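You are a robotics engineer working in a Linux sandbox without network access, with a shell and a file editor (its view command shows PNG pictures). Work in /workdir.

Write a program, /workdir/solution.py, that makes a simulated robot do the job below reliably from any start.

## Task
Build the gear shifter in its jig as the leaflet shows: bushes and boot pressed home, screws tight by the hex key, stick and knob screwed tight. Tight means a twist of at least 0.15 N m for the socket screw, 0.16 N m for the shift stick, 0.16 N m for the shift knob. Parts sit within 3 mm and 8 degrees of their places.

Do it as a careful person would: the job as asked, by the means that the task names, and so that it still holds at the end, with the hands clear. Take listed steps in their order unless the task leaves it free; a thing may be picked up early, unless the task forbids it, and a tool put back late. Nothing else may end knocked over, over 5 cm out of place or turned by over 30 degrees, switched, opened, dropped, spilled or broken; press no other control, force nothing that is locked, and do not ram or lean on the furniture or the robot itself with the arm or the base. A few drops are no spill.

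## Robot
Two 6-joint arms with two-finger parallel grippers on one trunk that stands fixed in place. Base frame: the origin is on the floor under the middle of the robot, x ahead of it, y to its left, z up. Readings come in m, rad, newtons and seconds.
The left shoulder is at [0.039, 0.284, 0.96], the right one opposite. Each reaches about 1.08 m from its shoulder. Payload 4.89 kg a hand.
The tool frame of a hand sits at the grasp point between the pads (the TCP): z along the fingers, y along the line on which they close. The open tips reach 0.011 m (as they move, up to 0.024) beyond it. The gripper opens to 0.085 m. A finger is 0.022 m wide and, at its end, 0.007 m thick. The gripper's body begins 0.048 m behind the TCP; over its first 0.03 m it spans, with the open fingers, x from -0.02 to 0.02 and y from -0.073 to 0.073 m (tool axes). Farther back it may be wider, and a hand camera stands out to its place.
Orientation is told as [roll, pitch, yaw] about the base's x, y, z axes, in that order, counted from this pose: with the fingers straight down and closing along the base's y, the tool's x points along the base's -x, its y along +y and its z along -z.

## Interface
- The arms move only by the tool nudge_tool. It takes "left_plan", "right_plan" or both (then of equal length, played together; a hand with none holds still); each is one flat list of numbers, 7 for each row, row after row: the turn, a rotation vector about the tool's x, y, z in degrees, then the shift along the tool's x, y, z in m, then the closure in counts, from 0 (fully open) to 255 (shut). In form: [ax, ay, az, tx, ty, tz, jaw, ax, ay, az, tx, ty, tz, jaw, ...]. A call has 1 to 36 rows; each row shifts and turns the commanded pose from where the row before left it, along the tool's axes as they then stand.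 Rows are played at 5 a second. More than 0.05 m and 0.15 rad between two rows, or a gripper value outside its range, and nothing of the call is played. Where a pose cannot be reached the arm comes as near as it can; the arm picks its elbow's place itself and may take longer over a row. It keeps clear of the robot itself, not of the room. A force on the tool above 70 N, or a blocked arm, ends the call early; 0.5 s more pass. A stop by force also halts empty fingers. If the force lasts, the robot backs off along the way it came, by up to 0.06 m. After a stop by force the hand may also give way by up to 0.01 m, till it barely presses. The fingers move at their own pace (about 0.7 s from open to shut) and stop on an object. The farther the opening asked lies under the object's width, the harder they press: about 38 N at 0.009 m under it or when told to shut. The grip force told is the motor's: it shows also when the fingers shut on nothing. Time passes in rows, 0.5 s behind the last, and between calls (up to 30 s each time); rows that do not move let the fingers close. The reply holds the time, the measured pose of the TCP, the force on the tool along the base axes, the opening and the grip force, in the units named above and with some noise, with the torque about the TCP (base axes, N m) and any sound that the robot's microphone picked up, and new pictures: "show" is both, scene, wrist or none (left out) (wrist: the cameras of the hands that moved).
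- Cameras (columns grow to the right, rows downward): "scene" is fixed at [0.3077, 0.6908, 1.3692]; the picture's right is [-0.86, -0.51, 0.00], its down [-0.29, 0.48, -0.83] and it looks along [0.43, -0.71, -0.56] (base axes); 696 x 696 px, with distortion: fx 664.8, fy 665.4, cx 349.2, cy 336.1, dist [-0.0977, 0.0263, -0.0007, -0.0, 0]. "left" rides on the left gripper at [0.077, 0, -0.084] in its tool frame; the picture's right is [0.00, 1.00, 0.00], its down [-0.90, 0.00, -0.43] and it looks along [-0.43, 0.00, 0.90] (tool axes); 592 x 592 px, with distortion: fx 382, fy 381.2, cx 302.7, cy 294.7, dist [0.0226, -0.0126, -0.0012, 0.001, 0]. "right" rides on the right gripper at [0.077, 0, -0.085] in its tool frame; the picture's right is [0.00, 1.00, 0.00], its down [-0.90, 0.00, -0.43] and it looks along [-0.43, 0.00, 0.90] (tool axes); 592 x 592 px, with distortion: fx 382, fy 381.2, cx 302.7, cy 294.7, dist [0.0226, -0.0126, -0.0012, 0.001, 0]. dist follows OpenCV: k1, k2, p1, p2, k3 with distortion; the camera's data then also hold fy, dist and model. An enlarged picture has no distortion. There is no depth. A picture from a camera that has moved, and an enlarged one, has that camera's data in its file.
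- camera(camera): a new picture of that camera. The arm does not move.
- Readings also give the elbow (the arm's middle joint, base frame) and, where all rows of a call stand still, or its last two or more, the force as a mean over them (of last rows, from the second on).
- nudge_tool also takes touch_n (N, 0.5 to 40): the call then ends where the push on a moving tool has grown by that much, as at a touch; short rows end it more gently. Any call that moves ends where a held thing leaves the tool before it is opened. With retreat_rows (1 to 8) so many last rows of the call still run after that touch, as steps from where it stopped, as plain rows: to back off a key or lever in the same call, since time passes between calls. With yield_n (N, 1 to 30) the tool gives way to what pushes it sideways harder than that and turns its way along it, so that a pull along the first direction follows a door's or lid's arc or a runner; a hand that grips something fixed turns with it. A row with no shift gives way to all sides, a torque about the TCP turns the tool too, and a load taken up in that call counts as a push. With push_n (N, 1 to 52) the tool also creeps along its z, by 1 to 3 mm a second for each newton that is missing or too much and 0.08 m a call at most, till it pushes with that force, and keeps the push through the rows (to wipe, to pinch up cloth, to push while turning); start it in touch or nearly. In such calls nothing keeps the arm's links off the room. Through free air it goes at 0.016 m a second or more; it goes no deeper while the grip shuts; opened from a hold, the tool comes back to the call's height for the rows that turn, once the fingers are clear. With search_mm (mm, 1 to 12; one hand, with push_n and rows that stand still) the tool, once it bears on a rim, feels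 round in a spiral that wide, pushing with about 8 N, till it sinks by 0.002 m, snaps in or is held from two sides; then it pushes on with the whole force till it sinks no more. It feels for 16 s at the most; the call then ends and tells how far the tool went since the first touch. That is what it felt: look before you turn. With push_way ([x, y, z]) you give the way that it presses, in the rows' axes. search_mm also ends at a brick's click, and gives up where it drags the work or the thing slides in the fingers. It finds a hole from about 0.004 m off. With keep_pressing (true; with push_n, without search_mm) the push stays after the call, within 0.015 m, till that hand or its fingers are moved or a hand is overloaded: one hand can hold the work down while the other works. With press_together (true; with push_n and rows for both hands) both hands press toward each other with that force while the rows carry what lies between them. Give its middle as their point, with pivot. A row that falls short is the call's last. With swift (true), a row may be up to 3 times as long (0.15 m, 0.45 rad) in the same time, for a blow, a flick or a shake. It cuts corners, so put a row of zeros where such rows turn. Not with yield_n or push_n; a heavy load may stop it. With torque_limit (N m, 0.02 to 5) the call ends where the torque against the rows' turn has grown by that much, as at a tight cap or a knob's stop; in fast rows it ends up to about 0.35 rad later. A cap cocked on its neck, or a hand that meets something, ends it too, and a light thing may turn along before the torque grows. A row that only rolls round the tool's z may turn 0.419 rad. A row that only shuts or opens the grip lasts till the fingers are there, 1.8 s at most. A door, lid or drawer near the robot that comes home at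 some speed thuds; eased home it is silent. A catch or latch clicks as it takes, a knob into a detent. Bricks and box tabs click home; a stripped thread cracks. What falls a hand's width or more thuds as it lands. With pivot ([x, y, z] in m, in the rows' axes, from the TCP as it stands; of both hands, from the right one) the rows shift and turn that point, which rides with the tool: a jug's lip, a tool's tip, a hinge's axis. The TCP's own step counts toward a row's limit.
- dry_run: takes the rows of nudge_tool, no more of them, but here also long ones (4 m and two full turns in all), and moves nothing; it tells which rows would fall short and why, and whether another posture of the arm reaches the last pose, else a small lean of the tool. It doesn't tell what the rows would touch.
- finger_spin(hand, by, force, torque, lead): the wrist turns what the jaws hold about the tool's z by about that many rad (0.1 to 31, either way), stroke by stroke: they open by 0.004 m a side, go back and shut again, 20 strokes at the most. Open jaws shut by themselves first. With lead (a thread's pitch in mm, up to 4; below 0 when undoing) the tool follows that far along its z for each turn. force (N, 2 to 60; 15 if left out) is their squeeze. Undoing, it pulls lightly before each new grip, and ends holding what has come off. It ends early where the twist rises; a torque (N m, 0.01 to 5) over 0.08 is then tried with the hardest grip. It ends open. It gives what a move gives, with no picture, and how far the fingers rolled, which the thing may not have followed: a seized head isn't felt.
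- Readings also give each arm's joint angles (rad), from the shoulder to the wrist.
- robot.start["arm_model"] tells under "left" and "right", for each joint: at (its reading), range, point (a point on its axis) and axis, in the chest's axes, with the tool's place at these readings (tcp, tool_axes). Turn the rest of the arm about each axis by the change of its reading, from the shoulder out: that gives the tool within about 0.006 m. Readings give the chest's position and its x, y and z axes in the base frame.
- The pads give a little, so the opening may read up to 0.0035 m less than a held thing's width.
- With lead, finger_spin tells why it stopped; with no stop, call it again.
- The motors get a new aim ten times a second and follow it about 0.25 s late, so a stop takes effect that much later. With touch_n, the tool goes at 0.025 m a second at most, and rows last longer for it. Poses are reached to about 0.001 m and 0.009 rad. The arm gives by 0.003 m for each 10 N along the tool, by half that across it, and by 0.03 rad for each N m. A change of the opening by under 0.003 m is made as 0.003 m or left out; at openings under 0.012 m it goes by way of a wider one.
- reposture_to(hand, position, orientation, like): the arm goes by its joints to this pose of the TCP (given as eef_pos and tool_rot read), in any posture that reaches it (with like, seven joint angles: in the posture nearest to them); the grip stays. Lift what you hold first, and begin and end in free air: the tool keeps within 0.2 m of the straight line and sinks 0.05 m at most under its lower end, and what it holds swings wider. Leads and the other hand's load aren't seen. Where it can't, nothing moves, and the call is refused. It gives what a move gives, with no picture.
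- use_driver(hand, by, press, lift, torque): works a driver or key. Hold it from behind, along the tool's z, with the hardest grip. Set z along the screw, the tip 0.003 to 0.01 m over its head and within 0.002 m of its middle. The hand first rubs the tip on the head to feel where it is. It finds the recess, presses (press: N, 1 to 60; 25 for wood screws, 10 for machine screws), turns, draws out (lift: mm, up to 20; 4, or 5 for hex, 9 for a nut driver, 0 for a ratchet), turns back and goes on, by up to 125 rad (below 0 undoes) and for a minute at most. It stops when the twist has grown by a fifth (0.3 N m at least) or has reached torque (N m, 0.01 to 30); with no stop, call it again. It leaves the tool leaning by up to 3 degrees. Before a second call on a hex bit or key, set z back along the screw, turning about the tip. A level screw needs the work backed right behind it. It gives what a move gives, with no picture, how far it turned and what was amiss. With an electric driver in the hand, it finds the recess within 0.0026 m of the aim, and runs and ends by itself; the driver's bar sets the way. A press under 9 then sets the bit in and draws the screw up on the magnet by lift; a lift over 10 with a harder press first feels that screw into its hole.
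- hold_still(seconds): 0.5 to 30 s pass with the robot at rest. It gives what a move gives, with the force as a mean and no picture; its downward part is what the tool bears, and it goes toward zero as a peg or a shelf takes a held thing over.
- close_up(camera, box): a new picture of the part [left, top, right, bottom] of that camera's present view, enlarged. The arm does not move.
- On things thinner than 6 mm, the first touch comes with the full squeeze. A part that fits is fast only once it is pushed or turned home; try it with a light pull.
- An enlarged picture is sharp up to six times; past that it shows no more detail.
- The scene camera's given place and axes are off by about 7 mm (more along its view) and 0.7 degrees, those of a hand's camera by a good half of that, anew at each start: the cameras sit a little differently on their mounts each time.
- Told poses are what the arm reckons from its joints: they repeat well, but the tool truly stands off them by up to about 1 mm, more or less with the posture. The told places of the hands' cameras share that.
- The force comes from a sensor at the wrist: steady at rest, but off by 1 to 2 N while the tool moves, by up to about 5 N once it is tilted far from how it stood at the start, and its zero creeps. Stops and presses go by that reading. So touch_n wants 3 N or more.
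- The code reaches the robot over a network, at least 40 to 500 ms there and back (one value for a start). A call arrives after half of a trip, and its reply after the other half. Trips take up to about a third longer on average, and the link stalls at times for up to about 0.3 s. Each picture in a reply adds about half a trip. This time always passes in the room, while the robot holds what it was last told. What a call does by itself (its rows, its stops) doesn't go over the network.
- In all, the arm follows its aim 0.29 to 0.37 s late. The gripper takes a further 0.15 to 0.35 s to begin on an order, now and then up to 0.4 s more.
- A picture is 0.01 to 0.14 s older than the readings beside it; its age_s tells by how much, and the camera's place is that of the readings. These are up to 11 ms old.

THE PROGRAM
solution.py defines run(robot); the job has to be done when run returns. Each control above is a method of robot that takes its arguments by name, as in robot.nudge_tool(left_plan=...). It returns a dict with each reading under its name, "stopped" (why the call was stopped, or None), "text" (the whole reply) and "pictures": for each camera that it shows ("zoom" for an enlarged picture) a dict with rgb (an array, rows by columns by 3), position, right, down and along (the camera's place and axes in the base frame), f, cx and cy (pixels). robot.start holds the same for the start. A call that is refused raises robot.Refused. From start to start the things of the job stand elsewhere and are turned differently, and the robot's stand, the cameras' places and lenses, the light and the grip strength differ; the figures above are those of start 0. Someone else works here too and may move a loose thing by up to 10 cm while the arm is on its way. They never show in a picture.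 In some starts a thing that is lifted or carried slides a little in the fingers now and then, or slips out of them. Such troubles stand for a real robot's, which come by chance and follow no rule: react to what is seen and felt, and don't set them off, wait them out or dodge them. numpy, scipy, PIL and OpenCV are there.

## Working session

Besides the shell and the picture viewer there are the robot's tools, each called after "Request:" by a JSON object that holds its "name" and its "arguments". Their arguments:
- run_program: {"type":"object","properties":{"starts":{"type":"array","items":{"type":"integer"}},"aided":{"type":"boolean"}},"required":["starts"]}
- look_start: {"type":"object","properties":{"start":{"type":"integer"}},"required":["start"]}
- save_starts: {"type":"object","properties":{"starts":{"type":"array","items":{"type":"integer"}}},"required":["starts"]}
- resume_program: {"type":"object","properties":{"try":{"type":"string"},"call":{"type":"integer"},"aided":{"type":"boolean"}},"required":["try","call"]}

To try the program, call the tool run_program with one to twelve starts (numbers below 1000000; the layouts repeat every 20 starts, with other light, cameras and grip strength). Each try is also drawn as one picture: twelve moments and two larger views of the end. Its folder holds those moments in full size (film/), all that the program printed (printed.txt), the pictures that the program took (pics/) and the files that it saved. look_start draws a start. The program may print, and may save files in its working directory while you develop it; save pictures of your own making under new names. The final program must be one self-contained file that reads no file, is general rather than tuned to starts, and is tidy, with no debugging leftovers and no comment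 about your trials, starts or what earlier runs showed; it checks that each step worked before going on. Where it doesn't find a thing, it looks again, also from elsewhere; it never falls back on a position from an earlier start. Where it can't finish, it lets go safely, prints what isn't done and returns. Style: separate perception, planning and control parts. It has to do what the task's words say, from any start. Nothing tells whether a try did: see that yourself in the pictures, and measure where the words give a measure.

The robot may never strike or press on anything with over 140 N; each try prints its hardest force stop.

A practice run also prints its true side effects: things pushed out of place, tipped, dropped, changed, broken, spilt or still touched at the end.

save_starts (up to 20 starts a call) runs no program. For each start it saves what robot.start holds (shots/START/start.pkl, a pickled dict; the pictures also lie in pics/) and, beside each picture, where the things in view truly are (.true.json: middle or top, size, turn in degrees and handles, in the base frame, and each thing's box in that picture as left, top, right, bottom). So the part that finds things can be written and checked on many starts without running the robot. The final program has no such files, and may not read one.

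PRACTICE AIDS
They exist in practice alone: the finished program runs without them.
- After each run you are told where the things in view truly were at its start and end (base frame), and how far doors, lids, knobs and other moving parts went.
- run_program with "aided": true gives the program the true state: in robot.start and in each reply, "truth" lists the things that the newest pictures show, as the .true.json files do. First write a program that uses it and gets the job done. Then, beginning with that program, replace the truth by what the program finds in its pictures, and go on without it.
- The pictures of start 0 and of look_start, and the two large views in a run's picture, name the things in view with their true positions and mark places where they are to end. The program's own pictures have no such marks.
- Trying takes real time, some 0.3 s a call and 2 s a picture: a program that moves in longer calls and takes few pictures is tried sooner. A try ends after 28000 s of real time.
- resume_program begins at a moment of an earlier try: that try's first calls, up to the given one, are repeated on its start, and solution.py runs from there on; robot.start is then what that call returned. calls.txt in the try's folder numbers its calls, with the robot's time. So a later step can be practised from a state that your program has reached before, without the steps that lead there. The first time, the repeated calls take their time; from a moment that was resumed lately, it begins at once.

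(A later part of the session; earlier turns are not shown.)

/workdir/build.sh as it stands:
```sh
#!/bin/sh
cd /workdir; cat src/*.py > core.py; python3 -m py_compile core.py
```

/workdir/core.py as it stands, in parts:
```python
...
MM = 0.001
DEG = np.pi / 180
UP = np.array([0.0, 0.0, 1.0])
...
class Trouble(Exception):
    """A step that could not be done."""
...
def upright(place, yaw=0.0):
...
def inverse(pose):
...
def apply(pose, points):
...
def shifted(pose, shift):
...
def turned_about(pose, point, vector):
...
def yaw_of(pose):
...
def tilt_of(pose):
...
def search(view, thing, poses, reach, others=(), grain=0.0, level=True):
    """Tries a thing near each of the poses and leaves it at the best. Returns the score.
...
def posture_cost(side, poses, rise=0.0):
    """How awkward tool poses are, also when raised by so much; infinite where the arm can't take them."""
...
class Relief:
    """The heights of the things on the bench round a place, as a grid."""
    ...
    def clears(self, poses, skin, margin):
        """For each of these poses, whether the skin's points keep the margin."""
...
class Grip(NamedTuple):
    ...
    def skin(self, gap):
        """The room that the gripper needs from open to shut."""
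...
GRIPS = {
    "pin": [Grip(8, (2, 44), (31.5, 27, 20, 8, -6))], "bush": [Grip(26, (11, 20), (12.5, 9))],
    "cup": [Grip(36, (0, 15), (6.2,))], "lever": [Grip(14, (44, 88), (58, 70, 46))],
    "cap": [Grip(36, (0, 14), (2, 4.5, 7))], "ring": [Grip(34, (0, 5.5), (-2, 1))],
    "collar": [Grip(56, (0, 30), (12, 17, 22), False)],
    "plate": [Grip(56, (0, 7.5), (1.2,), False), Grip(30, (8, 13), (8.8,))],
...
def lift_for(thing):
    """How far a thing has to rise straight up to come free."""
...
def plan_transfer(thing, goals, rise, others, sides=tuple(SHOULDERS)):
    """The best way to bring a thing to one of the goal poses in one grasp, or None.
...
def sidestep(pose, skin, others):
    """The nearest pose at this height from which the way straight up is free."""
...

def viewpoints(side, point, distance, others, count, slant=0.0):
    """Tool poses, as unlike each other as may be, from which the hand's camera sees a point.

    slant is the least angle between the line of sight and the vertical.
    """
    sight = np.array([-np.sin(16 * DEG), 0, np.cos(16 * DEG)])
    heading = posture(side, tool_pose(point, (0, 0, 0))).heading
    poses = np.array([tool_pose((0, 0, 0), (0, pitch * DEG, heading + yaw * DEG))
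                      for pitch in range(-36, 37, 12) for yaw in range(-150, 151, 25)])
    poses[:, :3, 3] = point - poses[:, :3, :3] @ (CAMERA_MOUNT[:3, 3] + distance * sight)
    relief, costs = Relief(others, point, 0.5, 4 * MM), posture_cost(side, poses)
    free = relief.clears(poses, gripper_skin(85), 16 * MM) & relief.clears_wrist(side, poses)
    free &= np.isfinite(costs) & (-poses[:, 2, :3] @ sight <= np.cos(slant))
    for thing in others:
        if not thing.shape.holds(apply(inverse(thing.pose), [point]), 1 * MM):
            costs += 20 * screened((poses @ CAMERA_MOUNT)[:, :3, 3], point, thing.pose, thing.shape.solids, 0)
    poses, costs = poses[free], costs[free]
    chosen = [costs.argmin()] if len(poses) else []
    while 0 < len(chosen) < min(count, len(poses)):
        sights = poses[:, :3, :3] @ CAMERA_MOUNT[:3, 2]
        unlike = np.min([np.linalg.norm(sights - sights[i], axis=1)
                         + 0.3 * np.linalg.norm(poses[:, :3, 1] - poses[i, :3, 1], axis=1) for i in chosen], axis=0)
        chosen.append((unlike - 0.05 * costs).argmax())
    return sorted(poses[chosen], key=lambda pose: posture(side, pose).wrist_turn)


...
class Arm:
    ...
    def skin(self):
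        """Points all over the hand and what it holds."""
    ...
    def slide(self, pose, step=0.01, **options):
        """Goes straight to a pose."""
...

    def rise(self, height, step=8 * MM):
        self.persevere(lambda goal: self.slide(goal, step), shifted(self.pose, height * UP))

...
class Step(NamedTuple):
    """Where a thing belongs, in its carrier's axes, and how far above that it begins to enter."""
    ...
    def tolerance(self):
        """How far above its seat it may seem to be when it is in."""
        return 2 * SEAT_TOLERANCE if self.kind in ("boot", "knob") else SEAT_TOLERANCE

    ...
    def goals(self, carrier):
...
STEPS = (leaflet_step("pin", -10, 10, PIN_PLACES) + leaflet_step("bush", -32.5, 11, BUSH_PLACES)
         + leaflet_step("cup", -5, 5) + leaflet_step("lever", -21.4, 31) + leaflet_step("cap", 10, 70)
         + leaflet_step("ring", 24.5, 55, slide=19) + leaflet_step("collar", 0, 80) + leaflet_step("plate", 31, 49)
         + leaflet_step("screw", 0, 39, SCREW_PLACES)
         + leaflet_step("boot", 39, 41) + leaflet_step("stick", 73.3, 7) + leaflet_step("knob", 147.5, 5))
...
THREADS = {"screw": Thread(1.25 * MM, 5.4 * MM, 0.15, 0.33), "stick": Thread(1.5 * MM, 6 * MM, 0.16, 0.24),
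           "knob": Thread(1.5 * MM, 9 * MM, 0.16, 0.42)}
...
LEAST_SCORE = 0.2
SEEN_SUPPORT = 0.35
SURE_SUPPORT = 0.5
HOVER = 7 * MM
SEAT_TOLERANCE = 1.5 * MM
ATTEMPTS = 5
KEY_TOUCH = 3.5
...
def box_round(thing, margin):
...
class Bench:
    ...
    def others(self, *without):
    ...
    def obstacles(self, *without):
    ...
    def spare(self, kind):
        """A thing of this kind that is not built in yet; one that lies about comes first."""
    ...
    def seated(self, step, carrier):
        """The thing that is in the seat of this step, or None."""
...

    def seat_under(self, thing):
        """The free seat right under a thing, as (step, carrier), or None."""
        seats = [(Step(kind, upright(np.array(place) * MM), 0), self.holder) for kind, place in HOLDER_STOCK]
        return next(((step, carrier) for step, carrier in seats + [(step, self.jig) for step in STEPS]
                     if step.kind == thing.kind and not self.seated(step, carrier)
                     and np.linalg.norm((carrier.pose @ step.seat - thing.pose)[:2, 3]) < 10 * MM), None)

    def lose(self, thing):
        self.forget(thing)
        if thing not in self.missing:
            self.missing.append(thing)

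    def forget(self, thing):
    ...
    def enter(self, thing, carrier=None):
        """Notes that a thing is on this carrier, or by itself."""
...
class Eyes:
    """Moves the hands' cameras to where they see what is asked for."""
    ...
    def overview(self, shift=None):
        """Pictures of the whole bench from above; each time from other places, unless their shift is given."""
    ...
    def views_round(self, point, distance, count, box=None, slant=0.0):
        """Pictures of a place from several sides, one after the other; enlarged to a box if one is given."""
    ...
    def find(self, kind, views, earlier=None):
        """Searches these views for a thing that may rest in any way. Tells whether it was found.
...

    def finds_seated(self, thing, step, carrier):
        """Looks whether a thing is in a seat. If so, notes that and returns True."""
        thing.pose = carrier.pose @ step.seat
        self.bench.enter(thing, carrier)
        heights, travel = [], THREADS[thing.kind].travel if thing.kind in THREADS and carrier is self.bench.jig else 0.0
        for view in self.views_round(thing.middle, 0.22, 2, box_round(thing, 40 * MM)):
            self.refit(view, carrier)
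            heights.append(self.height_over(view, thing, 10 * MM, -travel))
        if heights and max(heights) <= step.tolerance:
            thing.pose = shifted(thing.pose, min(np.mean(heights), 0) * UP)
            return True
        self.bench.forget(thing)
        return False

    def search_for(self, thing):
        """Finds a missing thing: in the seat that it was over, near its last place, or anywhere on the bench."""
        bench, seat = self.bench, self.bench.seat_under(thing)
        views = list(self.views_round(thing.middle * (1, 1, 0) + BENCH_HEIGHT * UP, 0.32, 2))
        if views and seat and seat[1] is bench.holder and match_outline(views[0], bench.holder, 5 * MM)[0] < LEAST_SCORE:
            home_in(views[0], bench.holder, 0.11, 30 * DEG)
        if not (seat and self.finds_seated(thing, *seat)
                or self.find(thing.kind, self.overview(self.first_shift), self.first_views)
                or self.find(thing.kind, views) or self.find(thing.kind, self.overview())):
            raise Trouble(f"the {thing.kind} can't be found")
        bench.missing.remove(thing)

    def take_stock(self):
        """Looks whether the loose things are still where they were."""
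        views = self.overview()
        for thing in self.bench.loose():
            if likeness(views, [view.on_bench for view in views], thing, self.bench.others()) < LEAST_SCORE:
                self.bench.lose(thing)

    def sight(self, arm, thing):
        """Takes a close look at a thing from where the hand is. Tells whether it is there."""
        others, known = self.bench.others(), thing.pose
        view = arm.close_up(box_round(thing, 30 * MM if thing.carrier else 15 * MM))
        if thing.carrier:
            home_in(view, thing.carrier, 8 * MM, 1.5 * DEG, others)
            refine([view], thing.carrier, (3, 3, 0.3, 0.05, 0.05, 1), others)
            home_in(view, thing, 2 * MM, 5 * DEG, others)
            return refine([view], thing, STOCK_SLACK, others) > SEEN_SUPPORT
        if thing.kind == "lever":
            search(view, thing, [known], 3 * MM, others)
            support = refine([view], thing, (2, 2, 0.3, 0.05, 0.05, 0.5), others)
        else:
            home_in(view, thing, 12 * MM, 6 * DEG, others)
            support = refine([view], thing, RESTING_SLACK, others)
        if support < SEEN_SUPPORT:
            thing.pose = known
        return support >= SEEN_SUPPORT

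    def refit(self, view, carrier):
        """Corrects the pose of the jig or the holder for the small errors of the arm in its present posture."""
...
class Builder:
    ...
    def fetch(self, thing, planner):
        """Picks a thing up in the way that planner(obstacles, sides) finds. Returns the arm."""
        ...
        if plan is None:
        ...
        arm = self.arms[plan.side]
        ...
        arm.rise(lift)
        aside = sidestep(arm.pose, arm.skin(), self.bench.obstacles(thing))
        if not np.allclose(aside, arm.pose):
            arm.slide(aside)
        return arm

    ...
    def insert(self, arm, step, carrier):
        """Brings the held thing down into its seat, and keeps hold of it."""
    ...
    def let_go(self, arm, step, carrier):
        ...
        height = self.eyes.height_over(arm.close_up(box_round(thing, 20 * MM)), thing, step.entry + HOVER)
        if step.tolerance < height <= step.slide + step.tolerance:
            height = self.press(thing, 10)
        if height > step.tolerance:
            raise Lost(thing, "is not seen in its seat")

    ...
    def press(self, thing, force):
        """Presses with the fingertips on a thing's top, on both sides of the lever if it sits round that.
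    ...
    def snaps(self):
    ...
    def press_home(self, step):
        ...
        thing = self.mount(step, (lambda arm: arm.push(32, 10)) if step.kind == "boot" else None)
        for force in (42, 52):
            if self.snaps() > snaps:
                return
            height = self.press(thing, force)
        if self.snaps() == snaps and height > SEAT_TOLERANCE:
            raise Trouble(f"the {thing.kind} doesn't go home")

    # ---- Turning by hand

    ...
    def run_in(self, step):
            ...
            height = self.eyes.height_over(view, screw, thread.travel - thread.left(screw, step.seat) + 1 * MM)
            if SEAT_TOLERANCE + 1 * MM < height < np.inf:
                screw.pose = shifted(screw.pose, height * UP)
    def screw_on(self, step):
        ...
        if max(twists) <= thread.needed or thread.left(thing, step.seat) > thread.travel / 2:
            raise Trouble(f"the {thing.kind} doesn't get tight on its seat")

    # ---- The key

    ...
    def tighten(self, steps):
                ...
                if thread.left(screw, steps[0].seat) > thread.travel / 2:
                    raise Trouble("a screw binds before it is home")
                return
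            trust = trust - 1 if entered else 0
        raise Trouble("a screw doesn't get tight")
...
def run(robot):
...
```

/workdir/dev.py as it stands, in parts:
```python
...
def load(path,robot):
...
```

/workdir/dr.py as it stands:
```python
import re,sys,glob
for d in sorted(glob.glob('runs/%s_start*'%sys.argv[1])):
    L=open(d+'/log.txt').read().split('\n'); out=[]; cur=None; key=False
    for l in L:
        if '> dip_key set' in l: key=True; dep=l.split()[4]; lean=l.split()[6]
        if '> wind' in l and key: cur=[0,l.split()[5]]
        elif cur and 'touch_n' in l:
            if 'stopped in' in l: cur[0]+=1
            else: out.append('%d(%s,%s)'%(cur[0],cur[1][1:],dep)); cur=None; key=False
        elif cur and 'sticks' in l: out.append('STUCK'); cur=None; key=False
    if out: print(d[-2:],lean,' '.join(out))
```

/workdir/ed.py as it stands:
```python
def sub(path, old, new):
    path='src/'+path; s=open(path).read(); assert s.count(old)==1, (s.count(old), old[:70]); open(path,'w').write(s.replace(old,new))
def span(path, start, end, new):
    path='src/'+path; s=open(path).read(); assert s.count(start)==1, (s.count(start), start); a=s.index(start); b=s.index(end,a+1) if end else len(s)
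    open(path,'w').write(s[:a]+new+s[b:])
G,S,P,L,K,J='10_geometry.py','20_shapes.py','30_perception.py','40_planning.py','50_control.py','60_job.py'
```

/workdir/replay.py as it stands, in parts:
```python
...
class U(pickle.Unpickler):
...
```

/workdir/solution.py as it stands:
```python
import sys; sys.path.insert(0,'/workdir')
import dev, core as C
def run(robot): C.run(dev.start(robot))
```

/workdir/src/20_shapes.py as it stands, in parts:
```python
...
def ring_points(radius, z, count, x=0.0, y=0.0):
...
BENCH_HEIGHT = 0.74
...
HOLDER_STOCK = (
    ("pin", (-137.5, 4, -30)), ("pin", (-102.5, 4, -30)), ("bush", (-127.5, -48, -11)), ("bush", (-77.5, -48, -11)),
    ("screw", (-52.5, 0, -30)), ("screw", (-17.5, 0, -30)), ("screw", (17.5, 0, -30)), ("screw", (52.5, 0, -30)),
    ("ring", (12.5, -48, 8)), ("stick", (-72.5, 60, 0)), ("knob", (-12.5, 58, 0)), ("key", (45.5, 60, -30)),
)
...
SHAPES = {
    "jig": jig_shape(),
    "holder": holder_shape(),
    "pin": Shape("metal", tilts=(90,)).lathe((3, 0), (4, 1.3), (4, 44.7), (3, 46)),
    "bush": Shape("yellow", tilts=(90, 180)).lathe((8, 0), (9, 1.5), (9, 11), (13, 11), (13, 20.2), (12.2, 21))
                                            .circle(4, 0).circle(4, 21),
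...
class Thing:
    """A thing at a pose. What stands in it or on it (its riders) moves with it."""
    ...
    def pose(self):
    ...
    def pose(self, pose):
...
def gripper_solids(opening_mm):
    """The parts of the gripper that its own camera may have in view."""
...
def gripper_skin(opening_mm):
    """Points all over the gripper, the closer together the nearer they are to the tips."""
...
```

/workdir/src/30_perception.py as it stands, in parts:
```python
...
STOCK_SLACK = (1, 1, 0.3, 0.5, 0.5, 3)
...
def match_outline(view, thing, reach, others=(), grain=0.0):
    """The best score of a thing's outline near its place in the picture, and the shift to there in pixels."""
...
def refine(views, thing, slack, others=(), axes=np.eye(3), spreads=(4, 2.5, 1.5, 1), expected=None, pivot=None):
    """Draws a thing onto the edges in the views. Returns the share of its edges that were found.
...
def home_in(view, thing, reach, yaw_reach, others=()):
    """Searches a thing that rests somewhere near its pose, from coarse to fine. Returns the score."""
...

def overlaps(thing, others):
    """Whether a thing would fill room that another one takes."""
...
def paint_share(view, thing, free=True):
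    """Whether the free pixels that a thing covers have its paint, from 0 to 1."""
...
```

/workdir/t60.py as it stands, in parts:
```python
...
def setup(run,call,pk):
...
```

```bash
cd /workdir; cat > mg.py <<'EOF'
import re,glob,collections,numpy as np,sys
sight=collections.defaultdict(list); grip=collections.defaultdict(list); hand=collections.defaultdict(list); det=collections.defaultdict(list); cal=[]; car=collections.defaultdict(list)
for f in sorted(glob.glob('runs/02[3-9]_start*/log.txt')):
    L=open(f).read().split('\n'); run=f[5:16].replace('_start',':'); kind=None; g=0; stage=0; w=None
    for i,l in enumerate(L):
        if m:=re.match(r'== saved s(\d+)',l): stage=int(m[1])
        if m:=re.match(r'\s+plan (\w+) (left|right) [\d.]+ w(\d+)',l): kind=m[1]; w=int(m[3])
        if m:=re.search(r' o([\d.]+) g(\d+)',l):
            g=int(m[2]); o=float(m[1])
            if g>5 and o>1 and kind: grip[kind].append((round(o-w,1),run))
        if m:=re.match(r'\s+fit (\w+) ([\d.]+) ',l):
            if stage==0:
                if m[1]=='jig': cal.append((float(m[2]),run))
            elif m[1] in('jig','holder'): car[m[1]].append((float(m[2]),run))
            elif g<5 and o>80 and 'close_up' in L[i-1]+L[i-2] and m[1]==kind and L[i+1].lstrip().startswith(('#','plan')): sight[m[1]].append((float(m[2]),run))
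        if stage==0 and (m:=re.match(r"\s+> detect (\w+) False \['([\d.]+)",l)): det[m[1]].append((float(m[2]),run))
for name,d in (('sight',sight),('detect',det),('carrier',car)):
    print(name,'; '.join('%s %s'%(k,' '.join('%.2f(%s)'%x for x in sorted(v)[:2])) for k,v in d.items()))
print('grip','; '.join('%s %s..%s'%(k,sorted(v)[0],sorted(v)[-1][0]) for k,v in grip.items()))
print('cal',sorted(cal)[:4])
EOF
python mg.py; python dr.py 024 | tail -15 | cut -c1-220
```

```text
sight pin 0.43(024:73) 0.44(024:74); bush 0.62(024:74) 0.63(024:74); cup 0.67(023:48) 0.71(023:53); lever 0.44(024:70) 0.49(023:45); cap 0.76(023:48) 0.76(023:59); ring 0.72(024:64) 0.75(023:51); collar 0.71(023:59) 0.74(024:72); plate 0.65(023:59) 0.67(023:48); screw 0.58(023:48) 0.61(023:43); key 0.70(023:47) 0.72(023:59); boot 0.59(023:59) 0.67(023:53); stick 0.60(024:73) 0.61(024:62); knob 0.70(024:62) 0.78(023:40)
detect jig 0.54(023:45) 0.56(023:59); holder 0.60(024:64) 0.63(023:43); collar 0.68(023:48) 0.69(023:53); cap 0.73(023:48) 0.73(023:59); cup 0.67(024:64) 0.70(024:75); boot 0.49(023:56) 0.49(024:72); plate 0.62(023:43) 0.63(023:40); lever 0.15(024:75) 0.15(024:75)
carrier holder 0.53(024:64) 0.53(024:64); jig 0.41(023:43) 0.42(024:72)
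grip pin (-0.1, '023:47')..0.2; bush (-0.8, '024:74')..0.1; cup (-1.3, '023:45')..0.1; lever (-0.4, '023:49')..0.4; cap (-1.3, '023:45')..0.1; ring (-1.2, '023:53')..0.0; collar (-0.1, '023:57')..0.2; plate (-0.7, '024:70')..0.2; screw (-2.2, '023:49')..0.3; key (-0.5, '024:62')..0.5; boot (-21.6, '024:70')..0.2; stick (-0.5, '023:43')..0.1; knob (-1.4, '023:57')..-0.3
cal [(0.62, '023:59'), (0.63, '024:64'), (0.63, '024:73'), (0.63, '024:74')]
61 -23.4 0(.19,1.5) 0(.36,4.6) 0(.37,4.4) 0(.03,0.7) 0(.45,4.6) 0(.31,1.7) 0(.25,5.9)
62 -11.4 0(.30,1.3) 0(.38,4.6) 0(.35,4.9) 0(.02,1.3) 0(.01,5.0) 0(.02,4.3) 0(.40,4.8) 0(.36,1.1) 0(.24,7.7)
63 -33.5 0(.20,1.2) 0(.33,4.6) 0(.22,1.6) 0(.33,3.8) 0(.02,1.3) 0(.35,4.4) 0(.06,1.1) 0(.02,4.9) 0(.40,4.1) 0(.26,6.7)
70 -22.3 0(.02,1.2) 0(.34,4.3) 0(.35,0.9) 0(.00,1.2) 0(.23,4.6) 0(.46,4.9) 0(.44,4.7) 0(.25,6.9)
72 -35.4 0(.07,1.4) 0(.35,4.8) 0(.06,1.2) 0(.37,4.6) 0(.06,1.4) 0(.01,4.8) 0(.40,4.2) 0(.01,1.8) 0(.34,4.8) 0(.28,7.3)
73 -22.8 0(.01,0.6) 0(.38,4.2) 0(.12,1.4) 0(.35,2.1) 0(.41,5.1) 0(.17,1.3) 0(.42,4.5) 0(.32,7.2)
78 -36.4 0(.03,1.0) 0(.36,4.2) 0(.14,1.2) 0(.34,0.9) 0(.55,0.6) 0(.72,4.9) 0(.09,1.5) 0(.02,1.5) 0(.52,4.1) 0(.03,1.3) 0(.33,4.3) 0(.29,7.4)
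```

```bash
cd /workdir; rm -rf src_bak_ctx11; cp -r src src_bak_ctx11; cat > e13.py <<'EOF'
from ed import *
# ---- perception
sub(P,'''def overlaps(thing, others):''','''def fit_seated(views, thing, lowest, highest, others):
    """Finds how a thing stands in its seat, where it may lean, be turned, or not have gone all the way down.

    Returns how sure that is, from 0 to 1.
    """
    def score(pose):
        thing.pose = pose
        return sum(match_outline(view, thing, 1 * MM, others)[0] for view in views)

    def leaning(pose):
        step = min(1.5 * MM / thing.shape.height, 2.5 * DEG)
        leans = np.vstack([ring_points(ring * step, 0, 6 * ring) for ring in (1, 2, 3)])
        return [pose] + [turned_about(pose, pose[:3, 3], lean) for lean in leans]

    raised = [shifted(thing.pose, height * UP) for height in np.arange(lowest, highest, 1.5 * MM)]
    starts = [thing.pose] + sorted(raised, key=score)[-2:]
    best = max((pose for start in starts for pose in leaning(start)), key=score)
    if thing.shape.period:
        best = max((best @ upright((0, 0, 0), angle) for angle in np.arange(-30, 31, 5) * DEG), key=score)
    thing.pose = best
    support = refine(views, thing, (1, 1, 1.5, 1.5, 1.5, 3), others, spreads=(6, 4, 2.5, 1.5, 1))
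    return support * np.mean([paint_share(view, thing) for view in views])


def overlaps(thing, others):''')
# ---- planning
sub(L,'''def viewpoints(side''','''def inboard(side, pose, skin, others, distance):
    """The pose moved away from the bench's near edge, by this distance or as far as the way at this height is free."""
    poses = np.array([shifted(pose, (x, 0, 0)) for x in np.arange(0, max(distance, 0) + MM, 5 * MM)])
    free = Relief(others, pose[:3, 3]).clears(poses, skin, 8 * MM) & np.isfinite(posture_cost(side, poses))
    return poses[np.append(free[1:], False).argmin()]


def viewpoints(side''')
# ---- job
sub(J,'''        return 2 * SEAT_TOLERANCE if self.kind in ("boot", "knob") else SEAT_TOLERANCE''',
'''        return SEAT_TOLERANCE + 1 * MM * (self.kind in ("bush", "boot", "knob"))''')
sub(J,'''SEAT_TOLERANCE = 1.5 * MM
''','''SEAT_TOLERANCE = 2.5 * MM
HOME_TOLERANCE = 1.5 * MM
SIGHT_DOUBT = 2 * MM    # a thing that leans may look higher than it is by so much
EDGE_DISTANCE = 0.1     # how far from the bench's edge things are brought before they are lifted high
''')
sub(J,'''SEEN_SUPPORT = 0.35
''','''LEAST_SUPPORT = 0.3
SEEN_SUPPORT = 0.35
''')
sub(J,'''            return refine([view], thing, STOCK_SLACK, others) > SEEN_SUPPORT''',
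'''            return refine([view], thing, STOCK_SLACK, others) > LEAST_SUPPORT''')
span(J,'''    def seat_under(self, thing):''','''    def lose(self, thing):''','''    def free_seats(self, thing):
        """The free seats that a thing fits, as (how far aside it is, step, carrier), the nearest first."""
        seats = [(Step(kind, upright(np.array(place) * MM), 20 * MM), self.holder) for kind, place in HOLDER_STOCK]
        return sorted(((np.linalg.norm((carrier.pose @ step.seat - thing.pose)[:2, 3]), step, carrier)
                       for step, carrier in seats + [(step, self.jig) for step in STEPS]
                       if step.kind == thing.kind and not self.seated(step, carrier)), key=lambda seat: seat[0])

''')
span(J,'''    def finds_seated(self, thing, step, carrier):''','''    def take_stock(self):''','''    def finds_seated(self, thing, step, carrier):
        """Looks whether a thing is in a seat, or stuck on its way into it. If so, notes that and returns True."""
        bench, last, base = self.bench, thing.pose, carrier.pose
        seat, views = base @ step.seat, []
        thing.pose = upright(seat[:3, 3], yaw_of(last if thing.kind in ("key", "screw") else seat))
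        bench.enter(thing, carrier)
        for view in self.views_round(thing.middle, 0.22, 3, box_round(thing, 40 * MM)):
            self.refit(view, carrier)
            view.told = base @ inverse(carrier.pose) @ view.told
            carrier.pose = base
            views.append(view)
        travel = THREADS[thing.kind].travel if thing.kind in THREADS and carrier is bench.jig else 0.0
        if not views or fit_seated(views, thing, -travel, step.entry + HOVER, bench.others()) < SEEN_SUPPORT:
            bench.forget(thing)
            thing.pose = last
            return False
        height = (thing.middle - apply(seat, thing.shape.middle))[2]
        if carrier is bench.jig and height > step.tolerance:
            bench.enter(thing)
        elif carrier is bench.jig:
            thing.pose = shifted(upright(seat[:3, 3], yaw_of(thing.pose if travel else seat)), np.clip(height, -travel, 0) * UP)
        return True

    def search_for(self, thing):
        """Finds a missing thing: in the seat that it was over, near its last place, on the bench, or in any seat."""
        bench, seats = self.bench, self.bench.free_seats(thing)
        under = [(step, carrier) for aside, step, carrier in seats if aside < 12 * MM]
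        views = list(self.views_round(thing.middle * (1, 1, 0) + BENCH_HEIGHT * UP, 0.32, 2))
        if views and under and under[0][1] is bench.holder and match_outline(views[0], bench.holder, 5 * MM)[0] < LEAST_SCORE:
            home_in(views[0], bench.holder, 0.11, 30 * DEG)
        if not (any(self.finds_seated(thing, *seat) for seat in under)
                or self.find(thing.kind, self.overview(self.first_shift), self.first_views)
                or self.find(thing.kind, views) or self.find(thing.kind, self.overview())
                or any(self.finds_seated(thing, *seat) for _, *seat in seats[len(under):])):
            raise Trouble(f"the {thing.kind} can't be found")
        bench.missing.remove(thing)

''')
sub(J,'''        aside = sidestep(arm.pose, arm.skin(), self.bench.obstacles(thing))
        if not np.allclose(aside, arm.pose):
            arm.slide(aside)
        return arm''','''        others, nearest = self.bench.obstacles(thing), apply(thing.pose, thing.shape.corners)[:, 0].min()
        arm.slide_on(sidestep(arm.pose, arm.skin(), others))
        arm.slide_on(inboard(arm.side, arm.pose, arm.skin(), others, arm.optics.near_edge + EDGE_DISTANCE - nearest))
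        return arm''')
sub(K,'''    def rise(self, height, step=8 * MM):''','''    def slide_on(self, pose):
        """Goes straight to a pose, unless it is there already."""
        if not np.allclose(pose, self.pose):
            self.slide(pose)

    def rise(self, height, step=8 * MM):''')
sub(J,'''        if step.tolerance < height <= step.slide + step.tolerance:
            height = self.press(thing, 10)
        if height > step.tolerance:''','''        if step.tolerance < height <= step.slide + step.tolerance:
            height = self.press(thing, 10)
        if height > step.tolerance + SIGHT_DOUBT:''')
sub(J,"if self.snaps() == snaps and height > SEAT_TOLERANCE:","if self.snaps() == snaps and height > HOME_TOLERANCE:")
sub(J,"if SEAT_TOLERANCE + 1 * MM < height < np.inf:","if SEAT_TOLERANCE < height < np.inf:")
EOF
python e13.py; ./build.sh; python smoke.py; grep -n "def detect_near_edge" -A22 src/30_perception.py; sed -n 296,335p src/20_shapes.py; python - <<'EOF'
import glob,pickle,sys
sys.path.insert(0,'/workdir')
from replay import U
for f in sorted(glob.glob('/workdir/runs/024_start*/s01.pkl')):
    job,_,_=U(open(f,'rb')).load(); print(round(job.arms['left'].optics.near_edge,3),end=' ')
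EOF
```

```text
undefined self top
unknown attrs {'SPACING', '_replace'}
long lines []
647:def detect_near_edge(views):
648-    """The x at which the bench's grey begins."""
649-    bounds = np.arange(WORK_AREA[0][0], 0.7, 4 * MM)
650-    greys = [view.on_bench & (np.abs(view.hues) < (0.12, 0.15, 0.45)).all(2) for view in views]
651-    grey, seen = (sum(np.histogram(view.spots[mask, 0], bounds)[0] for view, mask in zip(views, masks))
652-                  for masks in (greys, [view.on_bench for view in views]))
653-    return bounds[(grey > 0.5 * seen + 20).argmax()]
654-
655-
656-def detect_leaflet(views):
657-    """The leaflet, from the near border of the largest stretch of white paper; None if there is none."""
658-    borders = []
659-    for view in views:
660-        paper = ((view.hues[..., 2] > 0.14) & (np.abs(view.hues[..., :2]) < 0.2).all(2) & view.on_bench).astype(np.uint8)
661-        paper = cv2.morphologyEx(paper, cv2.MORPH_CLOSE, np.ones((5, 5), np.uint8))
662-        sharp, on_bench = np.abs(view.edge_field(2)) > 0.4, view.on_bench
663-        for contour in cv2.findContours(paper, cv2.RETR_EXTERNAL, cv2.CHAIN_APPROX_NONE)[0]:
664-            pixels = contour[:, 0]
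665-            spots = view.on_plane(pixels, BENCH_HEIGHT)
666-            if cv2.contourArea(contour) > 2500 and spots[:, 0].max() > WORK_AREA[1][0] - 0.02:
667-                nearer = view.project(spots - (8 * MM, 0, 0)).round().astype(int).clip(0, view.size - 1)
668-                faces_us = on_bench[nearer[:, 1], nearer[:, 0]] & (paper[nearer[:, 1], nearer[:, 0]] == 0)
669-                halves = np.minimum(pixels // 2, view.size // 2 - 1)

    @property
    def pose(self):
        return self.local if self.carrier is None else self.carrier.pose @ self.local

    @pose.setter
    def pose(self, pose):
        self.local = pose if self.carrier is None else inverse(self.carrier.pose) @ pose

    @property
    def middle(self):
        return apply(self.pose, self.shape.middle)

    @property
    def top(self):
        return apply(self.pose, self.shape.height * UP)

    @property
    def fallen(self):
        return tilt_of(self.pose) > 25 * DEG

    def ride_on(self, carrier):
        pose = self.pose
        if self.carrier is not None:
            self.carrier.riders.remove(self)
        self.carrier = carrier
        if carrier is not None:
            carrier.riders.append(self)
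        self.pose = pose

    def family(self):
        return [self] + self.riders


def stocked_holder(pose):
    holder = Thing("holder", pose)
    for kind, place in HOLDER_STOCK:
        Thing(kind, pose @ upright(np.array(place) * MM)).ride_on(holder)
    return holder

0.598 0.594 0.642 0.646 0.646 0.646 0.642 0.594 0.594 0.594 0.65 
```

```bash
cd /workdir; sed -n 126,160p src/20_shapes.py; python - <<'EOF'
from core import *
for k in GRIPS: print(k,len(SHAPES[k].corners),len(SHAPES[k].body),end='; ')
print(len(gripper_skin(30)))
EOF
cat > t70.py <<'EOF'
"""fit_seated on recorded views: run, pickle, calls, kind, carrier, step index/place"""
from t60 import *
import time,copy
def test(run,pk,calls,kind,where,place=None,label='',extra=()):
    views=[]
    for c in calls:
        v,job=setup(run,c,pk); v.fingers=gripper_solids(85); views.append(v)
    bench=job.bench
    for t in bench.obstacles(): t.shape=SHAPES[t.kind]
    carrier=getattr(bench,where)
    if where=='jig': step=[s for s in STEPS if s.kind==kind][place or 0]
    else: step=Step(kind,upright(np.array([p for k,p in HOLDER_STOCK if k==kind][place or 0])*MM),20*MM)
    if old:=bench.seated(step,carrier): bench.forget(old)
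    for t in list(bench.things):
        if t.kind==kind: bench.forget(t)
    base=carrier.pose; seat=base@step.seat; thing=Thing(kind,seat); bench.enter(thing,carrier)
    for v in views:
        Eyes.refit(job.eyes,v,carrier); v.told=base@inverse(carrier.pose)@v.told; carrier.pose=base
    travel=THREADS[kind].travel if kind in THREADS and where=='jig' else 0
    t0=time.time(); s=fit_seated(views,thing,-travel,step.entry+HOVER,bench.others())
    print(label,run[-2:],kind,where,place,'sure %.2f'%s,'off',((thing.middle-apply(seat,thing.shape.middle))/MM).round(1),'tilt %.1f'%(tilt_of(thing.pose)/DEG),'%.0fs'%(time.time()-t0),flush=True)
if __name__=='__main__':
    test('024_start64','s14',[429,431],'screw','holder',2,'+')
    test('024_start64','s14',[443,445,447],'screw','holder',2,'+')
    test('024_start64','s14',[443,445,447],'screw','holder',1,'-')
    test('024_start64','s14',[429,431],'screw','holder',1,'-')
    test('024_start66','s07',[163,165],'lever','jig',0,'+')
    test('024_start62','s07',[135,137],'lever','jig',0,'+')
    test('024_start66','s07',[163,165],'cup','jig',0,'+')
    test('024_start66','s07',[163,165],'pin','jig',0,'+')
    test('024_start66','s07',[163,165],'bush','jig',0,'+')
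    for k in('cap','ring','collar','plate','screw','boot','stick','knob'): test('024_start66','s07',[163,165],k,'jig',0,'-')
EOF
python t70.py; awk '/saved s01/{exit} /close_up/{printf "%s ",$1}' runs/024_start66/log.txt
```

```text
    def corners(self):
        return np.vstack([solid.corners for solid in self.solids])

    def middle(self):
        return (self.corners.min(0) + self.corners.max(0)) / 2

    def blot(self):
        """The middle and the width of the part that has the paint."""
        corners = np.vstack([solid.corners for solid in self.solids[self.bare:]])
        return (corners.min(0) + corners.max(0)) / 2, np.sort(np.ptp(corners, axis=0))[1:].prod() ** 0.5

    def body(self):
        """Points all along its sides."""
        ends = [np.split(solid.corners, 2) for solid in self.solids]
        points = np.vstack([np.linspace(low, high, int(np.abs(high - low).max() / (7 * MM)) + 2).reshape(-1, 3)
                            for low, high in ends])
        return np.unique(points.round(5), axis=0)

    def height(self):
        return self.corners[:, 2].max()

    def spread(self):
        return np.linalg.norm((self.corners - self.middle)[:, :2], axis=1).max()

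    def holds(self, points, growth):
        """Whether any of the points lies in it, when it is grown by so much."""
        return any((points @ solid.planes[:, :3].T + solid.planes[:, 3]).max(1).min() < growth for solid in self.solids)

pin 96 160; bush 128 128; cup 32 64; lever 224 400; cap 64 80; ring 64 48; collar 24 72; plate 88 84; screw 128 208; boot 192 128; stick 160 272; knob 72 216; key 84 258; 1644
+ 64 screw holder 2 sure 0.67 off [1.3 0.  0.5] tilt 6.0 1s
+ 64 screw holder 2 sure 0.67 off [1.1 0.2 0.6] tilt 6.0 2s
- 64 screw holder 1 sure 0.00 off [-1.7 -1.4 22.4] tilt 6.8 2s
- 64 screw holder 1 sure 0.01 off [-0.6  1.  14.6] tilt 8.0 1s
+ 66 lever jig 0 sure 0.74 off [ 0.8 -0.9  0.4] tilt 1.7 2s
+ 62 lever jig 0 sure 0.66 off [0.3 0.3 0.3] tilt 0.4 2s
+ 66 cup jig 0 sure 0.55 off [ 0.4 -0.4  0. ] tilt 0.3 1s
+ 66 pin jig 0 sure 0.78 off [-0.1 -0.1 -0.3] tilt 0.3 1s
+ 66 bush jig 0 sure 0.81 off [-0.  -0.1 -0.3] tilt 0.1 2s
- 66 cap jig 0 sure 0.00 off [ 0.  -0.3 -8.3] tilt 7.0 2s
- 66 ring jig 0 sure 0.00 off [ 0.5 -0.7 -4. ] tilt 12.2 2s
- 66 collar jig 0 sure 0.00 off [  3.1  -1.3 -10.4] tilt 2.9 3s
- 66 plate jig 0 sure 0.33 off [ 0.6 -0.  -1.4] tilt 13.4 3s
- 66 screw jig 0 sure 0.03 off [-2.4 -3.1  2.3] tilt 7.9 1s
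- 66 boot jig 0 sure 0.02 off [-0.2 -1.6 -0.9] tilt 19.1 2s
- 66 stick jig 0 sure 0.01 off [ 0.7 -0.3  8.5] tilt 0.6 1s
- 66 knob jig 0 sure 0.04 off [-0.2  1.3  1.7] tilt 5.6 1s
#12 #14 #16 #18 #20 #23 #25 #27 #29 #31 #33 #35 #37 
```

```bash
cd /workdir; cat > t71.py <<'EOF'
from t70 import *
import io,contextlib,collections
res=collections.defaultdict(list)
def T(tag,*a):
    b=io.StringIO()
    with contextlib.redirect_stdout(b): test(*a)
    m=re.search(r'sure ([\d.]+) off \[(.*)\] tilt ([\d.]+)',b.getvalue()); z=float(m[2].split()[2])
    res[tag,a[3]].append('%s%s'%(m[1][1:],'' if abs(z)<1.5 or tag=='-' else '(z%.1f)'%z))
for s in sys.argv[1:]:
    run='024_start'+s; L=open(f'runs/{run}/log.txt').read().split('\n'); stage=0; pics={}; cal=[]
    for i,l in enumerate(L):
        if m:=re.match(r'== saved s(\d+)',l): stage=int(m[1])
        if (m:=re.match(r'\s+#(\d+) close_up',l)):
            if stage==0 and 'fit jig' in ''.join(L[i:i+14]): cal.append(int(m[1]))
            if 'fit_height' in L[i+1]: pics.setdefault(stage,int(m[1]))
    for k in('pin','bush','cup','lever'): T('-',run,'s02',cal[:3],k,'jig',0)
    order={2:('pin',0),3:('pin',1),4:('bush',0),5:('bush',1),6:('cup',0),7:('lever',0),8:('cap',0),9:('ring',0),10:('collar',0),11:('plate',0),12:('screw',0),21:('boot',0),22:('stick',0),23:('knob',0)}
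    for st,(k,n) in order.items():
        if st in pics:
            T('+',run,'s%02d'%st,[pics[st]],k,'jig',n)
            if st+1 in order and st not in (3,5): T('-',run,'s%02d'%(st+1),[pics[st]],order[st+1][0],'jig',order[st+1][1])
for k in sorted(res): print(*k,' '.join(res[k]))
EOF
(python t71.py 61 70 72 > /tmp/a.txt 2>&1 &  python t71.py 78 73 63 > /tmp/b.txt 2>&1; wait); paste /tmp/a.txt /tmp/b.txt
```

```text
+ boot .60 .73 .64	+ boot .68 .68 .67
+ bush .66 .63 .51 .66 .72 .70	+ bush .71 .71 .61 .42 .68 .69
+ cap .73 .84 .74	+ cap .80 .77 .80
+ collar .76 .86 .74	+ collar .84 .81 .80
+ cup .74 .66 .68	+ cup .83 .63 .78
+ knob .78 .78 .78	+ knob .77 .76 .76
+ lever .72 .57(z-3.8) .71	+ lever .76 .63 .57(z-2.0)
+ pin .70 .70 .74 .72 .68 .72	+ pin .66 .73 .68 .68 .72 .71
+ plate .74 .79 .63	+ plate .70 .75 .71
+ ring .75 .76 .72	+ ring .82 .74 .80
+ screw .61 .67 .65	+ screw .66 .59 .65
+ stick .68 .74 .71	+ stick .71 .64 .72
- bush .00 .00 .00 .00 .00 .00	- bush .00 .00 .00 .00 .00 .00
- cap .00 .00 .00	- cap .00 .00 .00
- collar .11 .00 .00	- collar .00 .00 .00
- cup .28 .14 .23	- cup .20 .16 .16
- knob .05 .03 .26	- knob .04 .01 .11
- lever .24 .35 .23 .29 .19 .27	- lever .23 .32 .22 .32 .23 .29
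- pin .26 .00 .32 .00 .37 .00	- pin .30 .00 .20 .00 .44 .00
- plate .33 .14 .44	- plate .36 .13 .49
- ring .00 .00 .00	- ring .00 .00 .00
- screw .00 .01 .01	- screw .01 .02 .09
- stick .08 .13 .03	- stick .00 .09 .01
```

```bash
cd /workdir; cat > e14.py <<'EOF'
from ed import *
sub(L,'''np.arange(0, max(distance, 0) + MM, 5 * MM)])
    free = Relief(others, pose[:3, 3]).clears(poses, skin, 8 * MM)''','''np.arange(0, max(distance, 0) + MM, 10 * MM)])
    free = Relief(others, pose[:3, 3]).clears(poses, skin, 12 * MM)''')
sub(J,'''        if not views or fit_seated(views, thing, -travel, step.entry + HOVER, bench.others()) < SEEN_SUPPORT:''',
'''        least = SURE_SUPPORT if thing.shape.paint == "metal" else SEEN_SUPPORT    # the base is of metal too
        if not views or fit_seated(views, thing, -travel, step.entry + HOVER, bench.others()) < least:''')
EOF
python e14.py; ./build.sh; python smoke.py; head -c 1500 runs/024_start66/calls.txt; echo; ls runs/024_start66 | head -30; sed -n 1,50p replay.py
cat > t72.py <<'EOF'
from core import *
import glob,sys
from replay import U
for f in sorted(glob.glob('/workdir/runs/024_start*/s02.pkl')):
    job,_,_=U(open(f,'rb')).load(); b=job.bench; out=[]
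    for t in b.obstacles(): t.shape=SHAPES[t.kind]
    edge=job.arms['left'].optics.near_edge
    for step in STEPS:
        t=b.spare(step.kind); near=apply(t.pose,t.shape.corners)[:,0].min()
        if edge+EDGE_DISTANCE-near>0.01:
            p=plan_transfer(t,step.goals(b.jig),step.rise,b.obstacles(t))
            if p:
                hold=inverse(p.pick)@t.pose; skin=np.vstack([gripper_skin(round(p.grip.width)),apply(hold,t.shape.corners)])
                up=shifted(p.pick,lift_for(t)*UP); q=inboard(p.side,up,skin,b.obstacles(t),edge+EDGE_DISTANCE-near)
                out.append('%s %.0f->+%.0f'%(t.kind,(near-edge)/MM,(q-up)[0,3]/MM))
        t.pose=b.jig.pose@step.seat; b.enter(t,b.jig)
    print(f[-10:-8],out,flush=True)
EOF
python t72.py
```

```text
undefined self top
unknown attrs {'SPACING', '_replace'}
long lines []
1 2.8 s nudge_tool
2 5.7 s nudge_tool
3 5.9 s camera
4 8.7 s nudge_tool
5 8.9 s camera
6 12.2 s nudge_tool
7 15.9 s nudge_tool
8 16.2 s camera
9 19.0 s nudge_tool
10 19.2 s camera
11 28.3 s nudge_tool
12 28.5 s close_up
13 32.5 s nudge_tool
14 32.8 s close_up
15 37.0 s nudge_tool
16 37.2 s close_up
17 40.9 s nudge_tool
18 41.1 s close_up
19 46.0 s nudge_tool
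20 46.2 s close_up
21 53.7 s nudge_tool
22 60.0 s nudge_tool
23 60.2 s close_up
24 65.2 s nudge_tool
25 65.4 s close_up
26 69.0 s nudge_tool
27 69.2 s close_up
28 73.4 s nudge_tool
29 73.7 s close_up
30 77.7 s nudge_tool
31 77.9 s close_up
32 104.8 s nudge_tool
33 104.9 s close_up
34 109.8 s nudge_tool
35 110.0 s close_up
36 115.0 s nudge_tool
37 115.2 s close_up
38 131.9 s nudge_tool
39 132.1 s close_up
40 134.0 s nudge_tool
41 136.3 s nudge_tool
42 138.8 s nudge_tool
43 140.5 s nudge_tool
44 144.5 s nudge_tool
45 144.8 s close_up
46 147.4 s nudge_tool
47 149.6 s nudge_tool
48 151.2 s nudge_tool
49 153.1 s nudge_tool
50 159.7 s nudge_tool
51 159.9 s close_up
52 165.7 s nudge_tool
53 165.9 s close_up
54 170.2 s nudge_tool
55 170.4 s close_up
56 183.9 s nudge_tool
57 189.3 s nudge_tool
58 189.6 s close_up
59 192.0 s nudge_tool
60 193.9 s nudge_tool
61 195.7 s nudge_tool
62 197.8 s nudge_tool
63 201.6 s nudge_tool
64 201.8 s close_up
65 203.9 s nudge_tool
66 206.3 s nudge_tool
67 208.4 s nudge_tool
68 210.2 s nudge_tool
69 210.5 s close_up
70 215.1 s nudge_tool
71 215.3 s close_up
72 217.9 s nudge_tool
73 219.7 s nudge_tool
calls.txt
film
film.png
first.pkl
log.txt
ov
pics
printed.txt
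s01.pkl
s02.pkl
s03.pkl
s04.pkl
s05.pkl
s06.pkl
s07.pkl
solution.py
"""parses a droptest log into test cases with the known state at that moment"""
from dv import *
import re, ast, sys, copy
class Stub:
    def __setstate__(s,d): s.__dict__.update(d if isinstance(d,dict) else {})
class Tup:
    def __new__(c,*a): return object.__new__(c)
class U(pickle.Unpickler):
    def find_class(s,m,n):
        if m=='core' and n in('Eyes','Builder','Shape','Solid','View','Zero'): return Stub
        if m=='core' and n=='Grip': return Tup
        return super().find_class(m,n)
def cases(run):
    job,_,_=U(open(f'runs/{run}/s24.pkl','rb')).load()
    optics={}
    for s,a in job.arms.items():
        o=optics[s]=Optics(); o.__dict__.update(a.optics.__dict__)
    b=Bench(); b.jig=Thing('jig',optics['right'].jig_pose); b.holder=stocked_holder(job.bench.holder.pose)
    b.things=[Thing('leaflet',t.pose) for t in job.bench.things if t.kind=='leaflet']+[b.jig,b.holder]
    fs=[f for f in sorted(glob.glob('runs/%s/pics/*.png'%run),key=lambda f:int(os.path.basename(f).split('_')[0])) if not os.path.basename(f).startswith('000')]
    L=open(f'runs/{run}/log.txt').read().split('\n'); k=0; pics=[]; out=[]; survey=True; cands=[]; count={}; opening=.0851; hand=None; cur=None; first=None; places={}
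    def snap(kind=None):
        things=[Thing(t.kind,t.pose) for t in b.others() if not(t.kind==kind and t.carrier is None and t.kind in LOOSE_KINDS)]
        for t,o in zip(things,[t for t in b.others() if not(t.kind==kind and t.carrier is None and t.kind in LOOSE_KINDS)]): t.moved=np.linalg.norm(o.middle-places.get(o,0))>4*MM
        return things
    for i,l in enumerate(L):
        if m:=re.match(r'\s+#(\d+) t[\d.]+ ([LR]) .*-> \[([^\]]*)\].* o([\d.]+) g',l): opening=float(m[4])*MM; hand=np.array(m[3].split(),float)
        if m:=re.match(r'\s+#(\d+) (camera|close_up) (\w+)',l):
            pics.append((int(m[1]),m[2],m[3],fs[k],opening,hand)); k+=1
            if len(pics)==4: first=pics[:4]
        T=[ast.literal_eval(x[x.index('{'):]) for x in itertools.takewhile(lambda x:'TRUTH' in x,L[i+1:])]
        if m:=re.match(r'\s+> detect (\w+) (\w+) (.*)',l):
            cands=[np.array(re.search(r'\[(.*)\]',c)[1].split(),float)*MM for c in ast.literal_eval(m[3])]
            if survey and T and m[1] in LOOSE_KINDS and not b.spare(m[1]):
                t=T[0]; c=np.array(t['centre'])*MM
                if t['tilt']<20: b.enter(Thing(m[1],upright((*c[:2],BENCH_HEIGHT),t['yaw']*DEG)))
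            if m[2]=='True' and not survey:
                vs=list(itertools.takewhile(lambda p:p[1]=='camera',pics[::-1]))[::-1]
                vs=vs[-4:] if vs and vs[-1][5][2]>1100 else vs[-2:]
                if vs: out.append(dict(run=run,what='find',kind=m[1],call=vs[-1][0],pics=vs,first=first,truth=T,known=snap(m[1]),optics=optics,old=m[3]))
        if m:=re.match(r'\s+> fit_resting (\w+) ([\d.]+) mid \[(.*)\] tilt (\d+)',l):
            mid=np.array(m[3].split(),float)*MM
            near=[c for c in cands if np.linalg.norm(c-mid)<0.035]
            out.append(dict(run=run,what='fit',kind=m[1],call=pics[-1][0],pics=pics[-3:],truth=T,known=snap(m[1]),optics=optics,old=(float(m[2]),mid,int(m[4])),rough=near[0] if near else mid+np.array([4,-3,2])*MM))
            if cur=='prepare' and float(m[2])>.35 and b.spare(m[1]): b.spare(m[1]).pose=upright((*mid[:2],BENCH_HEIGHT),T[0]['yaw']*DEG if T else 0)
        if m:=re.match(r'TASK (\w+)',l):
            if survey: places={t:t.middle for t in b.others()}
            survey=False; cur=m[1]; count[cur]=count.get(cur,-1)+1
            if cur!='prepare' and b.spare(cur): taken=b.spare(cur); was=taken.pose; b.forget(taken)
        if (m:=re.match(r'RESULT (\w+) .*OK',l)) and cur!='prepare':
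61 ['bush 65->+30', 'bush 86->+10', 'cup 86->+10']
62 ['plate 45->+10']
63 ['cup 40->+60', 'ring 79->+20']
64 ['ring 82->+10', 'collar 67->+30', 'boot 42->+50']
66 ['lever 15->+70', 'ring 58->+40']
70 ['cup 25->+70', 'cap 48->+50', 'collar 62->+0']
72 ['bush 71->+30', 'bush 71->+20', 'cap 78->+20', 'ring 68->+30', 'collar 56->+20']
73 ['cup 37->+60']
74 ['bush 90->+10', 'bush 83->+10', 'cup 65->+30', 'ring 66->+30']
75 ['lever 18->+60', 'collar 21->+40', 'plate 56->+20']
78 ['cup 46->+50', 'cap 73->+20', 'collar 46->+50']
```

```bash
cd /workdir; cat > e15.py <<'EOF'
from ed import *
sub(J,'''                    raise Trouble("a screw binds before it is home")
                return''','''                    raise Trouble("a screw binds before it is home")
                print(f"A screw is tight at {twist:.2f} N m.")
                return''')
sub(J,'''            raise Trouble(f"the {thing.kind} doesn't get tight on its seat")
''','''            raise Trouble(f"the {thing.kind} doesn't get tight on its seat")
        print(f"The {thing.kind} is tight at {max(twists):.2f} N m.")
''')
sub(J,'''        for force in (42, 52):
            if self.snaps() > snaps:
                return
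            height = self.press(thing, force)
        if self.snaps() == snaps and height > HOME_TOLERANCE:
            raise Trouble(f"the {thing.kind} doesn't go home")
''','''        for force in (42, 52):
            if self.snaps() == snaps:
                height = self.press(thing, force)
        snapped = self.snaps() > snaps
        if not snapped and height > HOME_TOLERANCE:
            raise Trouble(f"the {thing.kind} doesn't go home")
        print(f"The {thing.kind} {'snapped home' if snapped else 'is pressed down to its seat'}.")
''')
EOF
python e15.py; ./build.sh; python smoke.py; cp core.py solution.py; sed -n 1,40p solution.py; grep -nE "open\(|pickle|import dev|truth|start [0-9]|TODO|debug|trial" solution.py; python -m pyflakes solution.py 2>/dev/null | head; diff <(sed -n '/^class Bench/,$p' core.py) <(sed -n '/^class Bench/,$p' src_bak_ctx11/60_job.py) | grep '^<' | wc -l
```

```text
undefined self top
unknown attrs {'_replace', 'SPACING'}
long lines []
"""Builds the gear shifter in its jig, step by step as the leaflet shows.

The file has five parts: geometry, the shapes of the things, perception, planning, control,
and at the end the job that ties them together. Lengths are in m, except in the tables of
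shapes, which are in mm. A pose is a 4 x 4 matrix; a thing's origin is the middle of its foot.
"""
import copy
import functools
import itertools
from typing import NamedTuple

import cv2
import numpy as np
from scipy.optimize import least_squares
from scipy.spatial import ConvexHull
from scipy.spatial.transform import Rotation

cv2.setNumThreads(1)

# ======================================================================================
# Geometry
# ======================================================================================

MM = 0.001
DEG = np.pi / 180
UP = np.array([0.0, 0.0, 1.0])
FINGERS_DOWN = np.diag([-1.0, 1.0, -1.0])


class Trouble(Exception):
    """A step that could not be done."""


def make_pose(place=(0, 0, 0), axes=None):
    pose = np.eye(4)
    pose[:3, 3] = place
    if axes is not None:
        pose[:3, :3] = axes
    return pose

47
```

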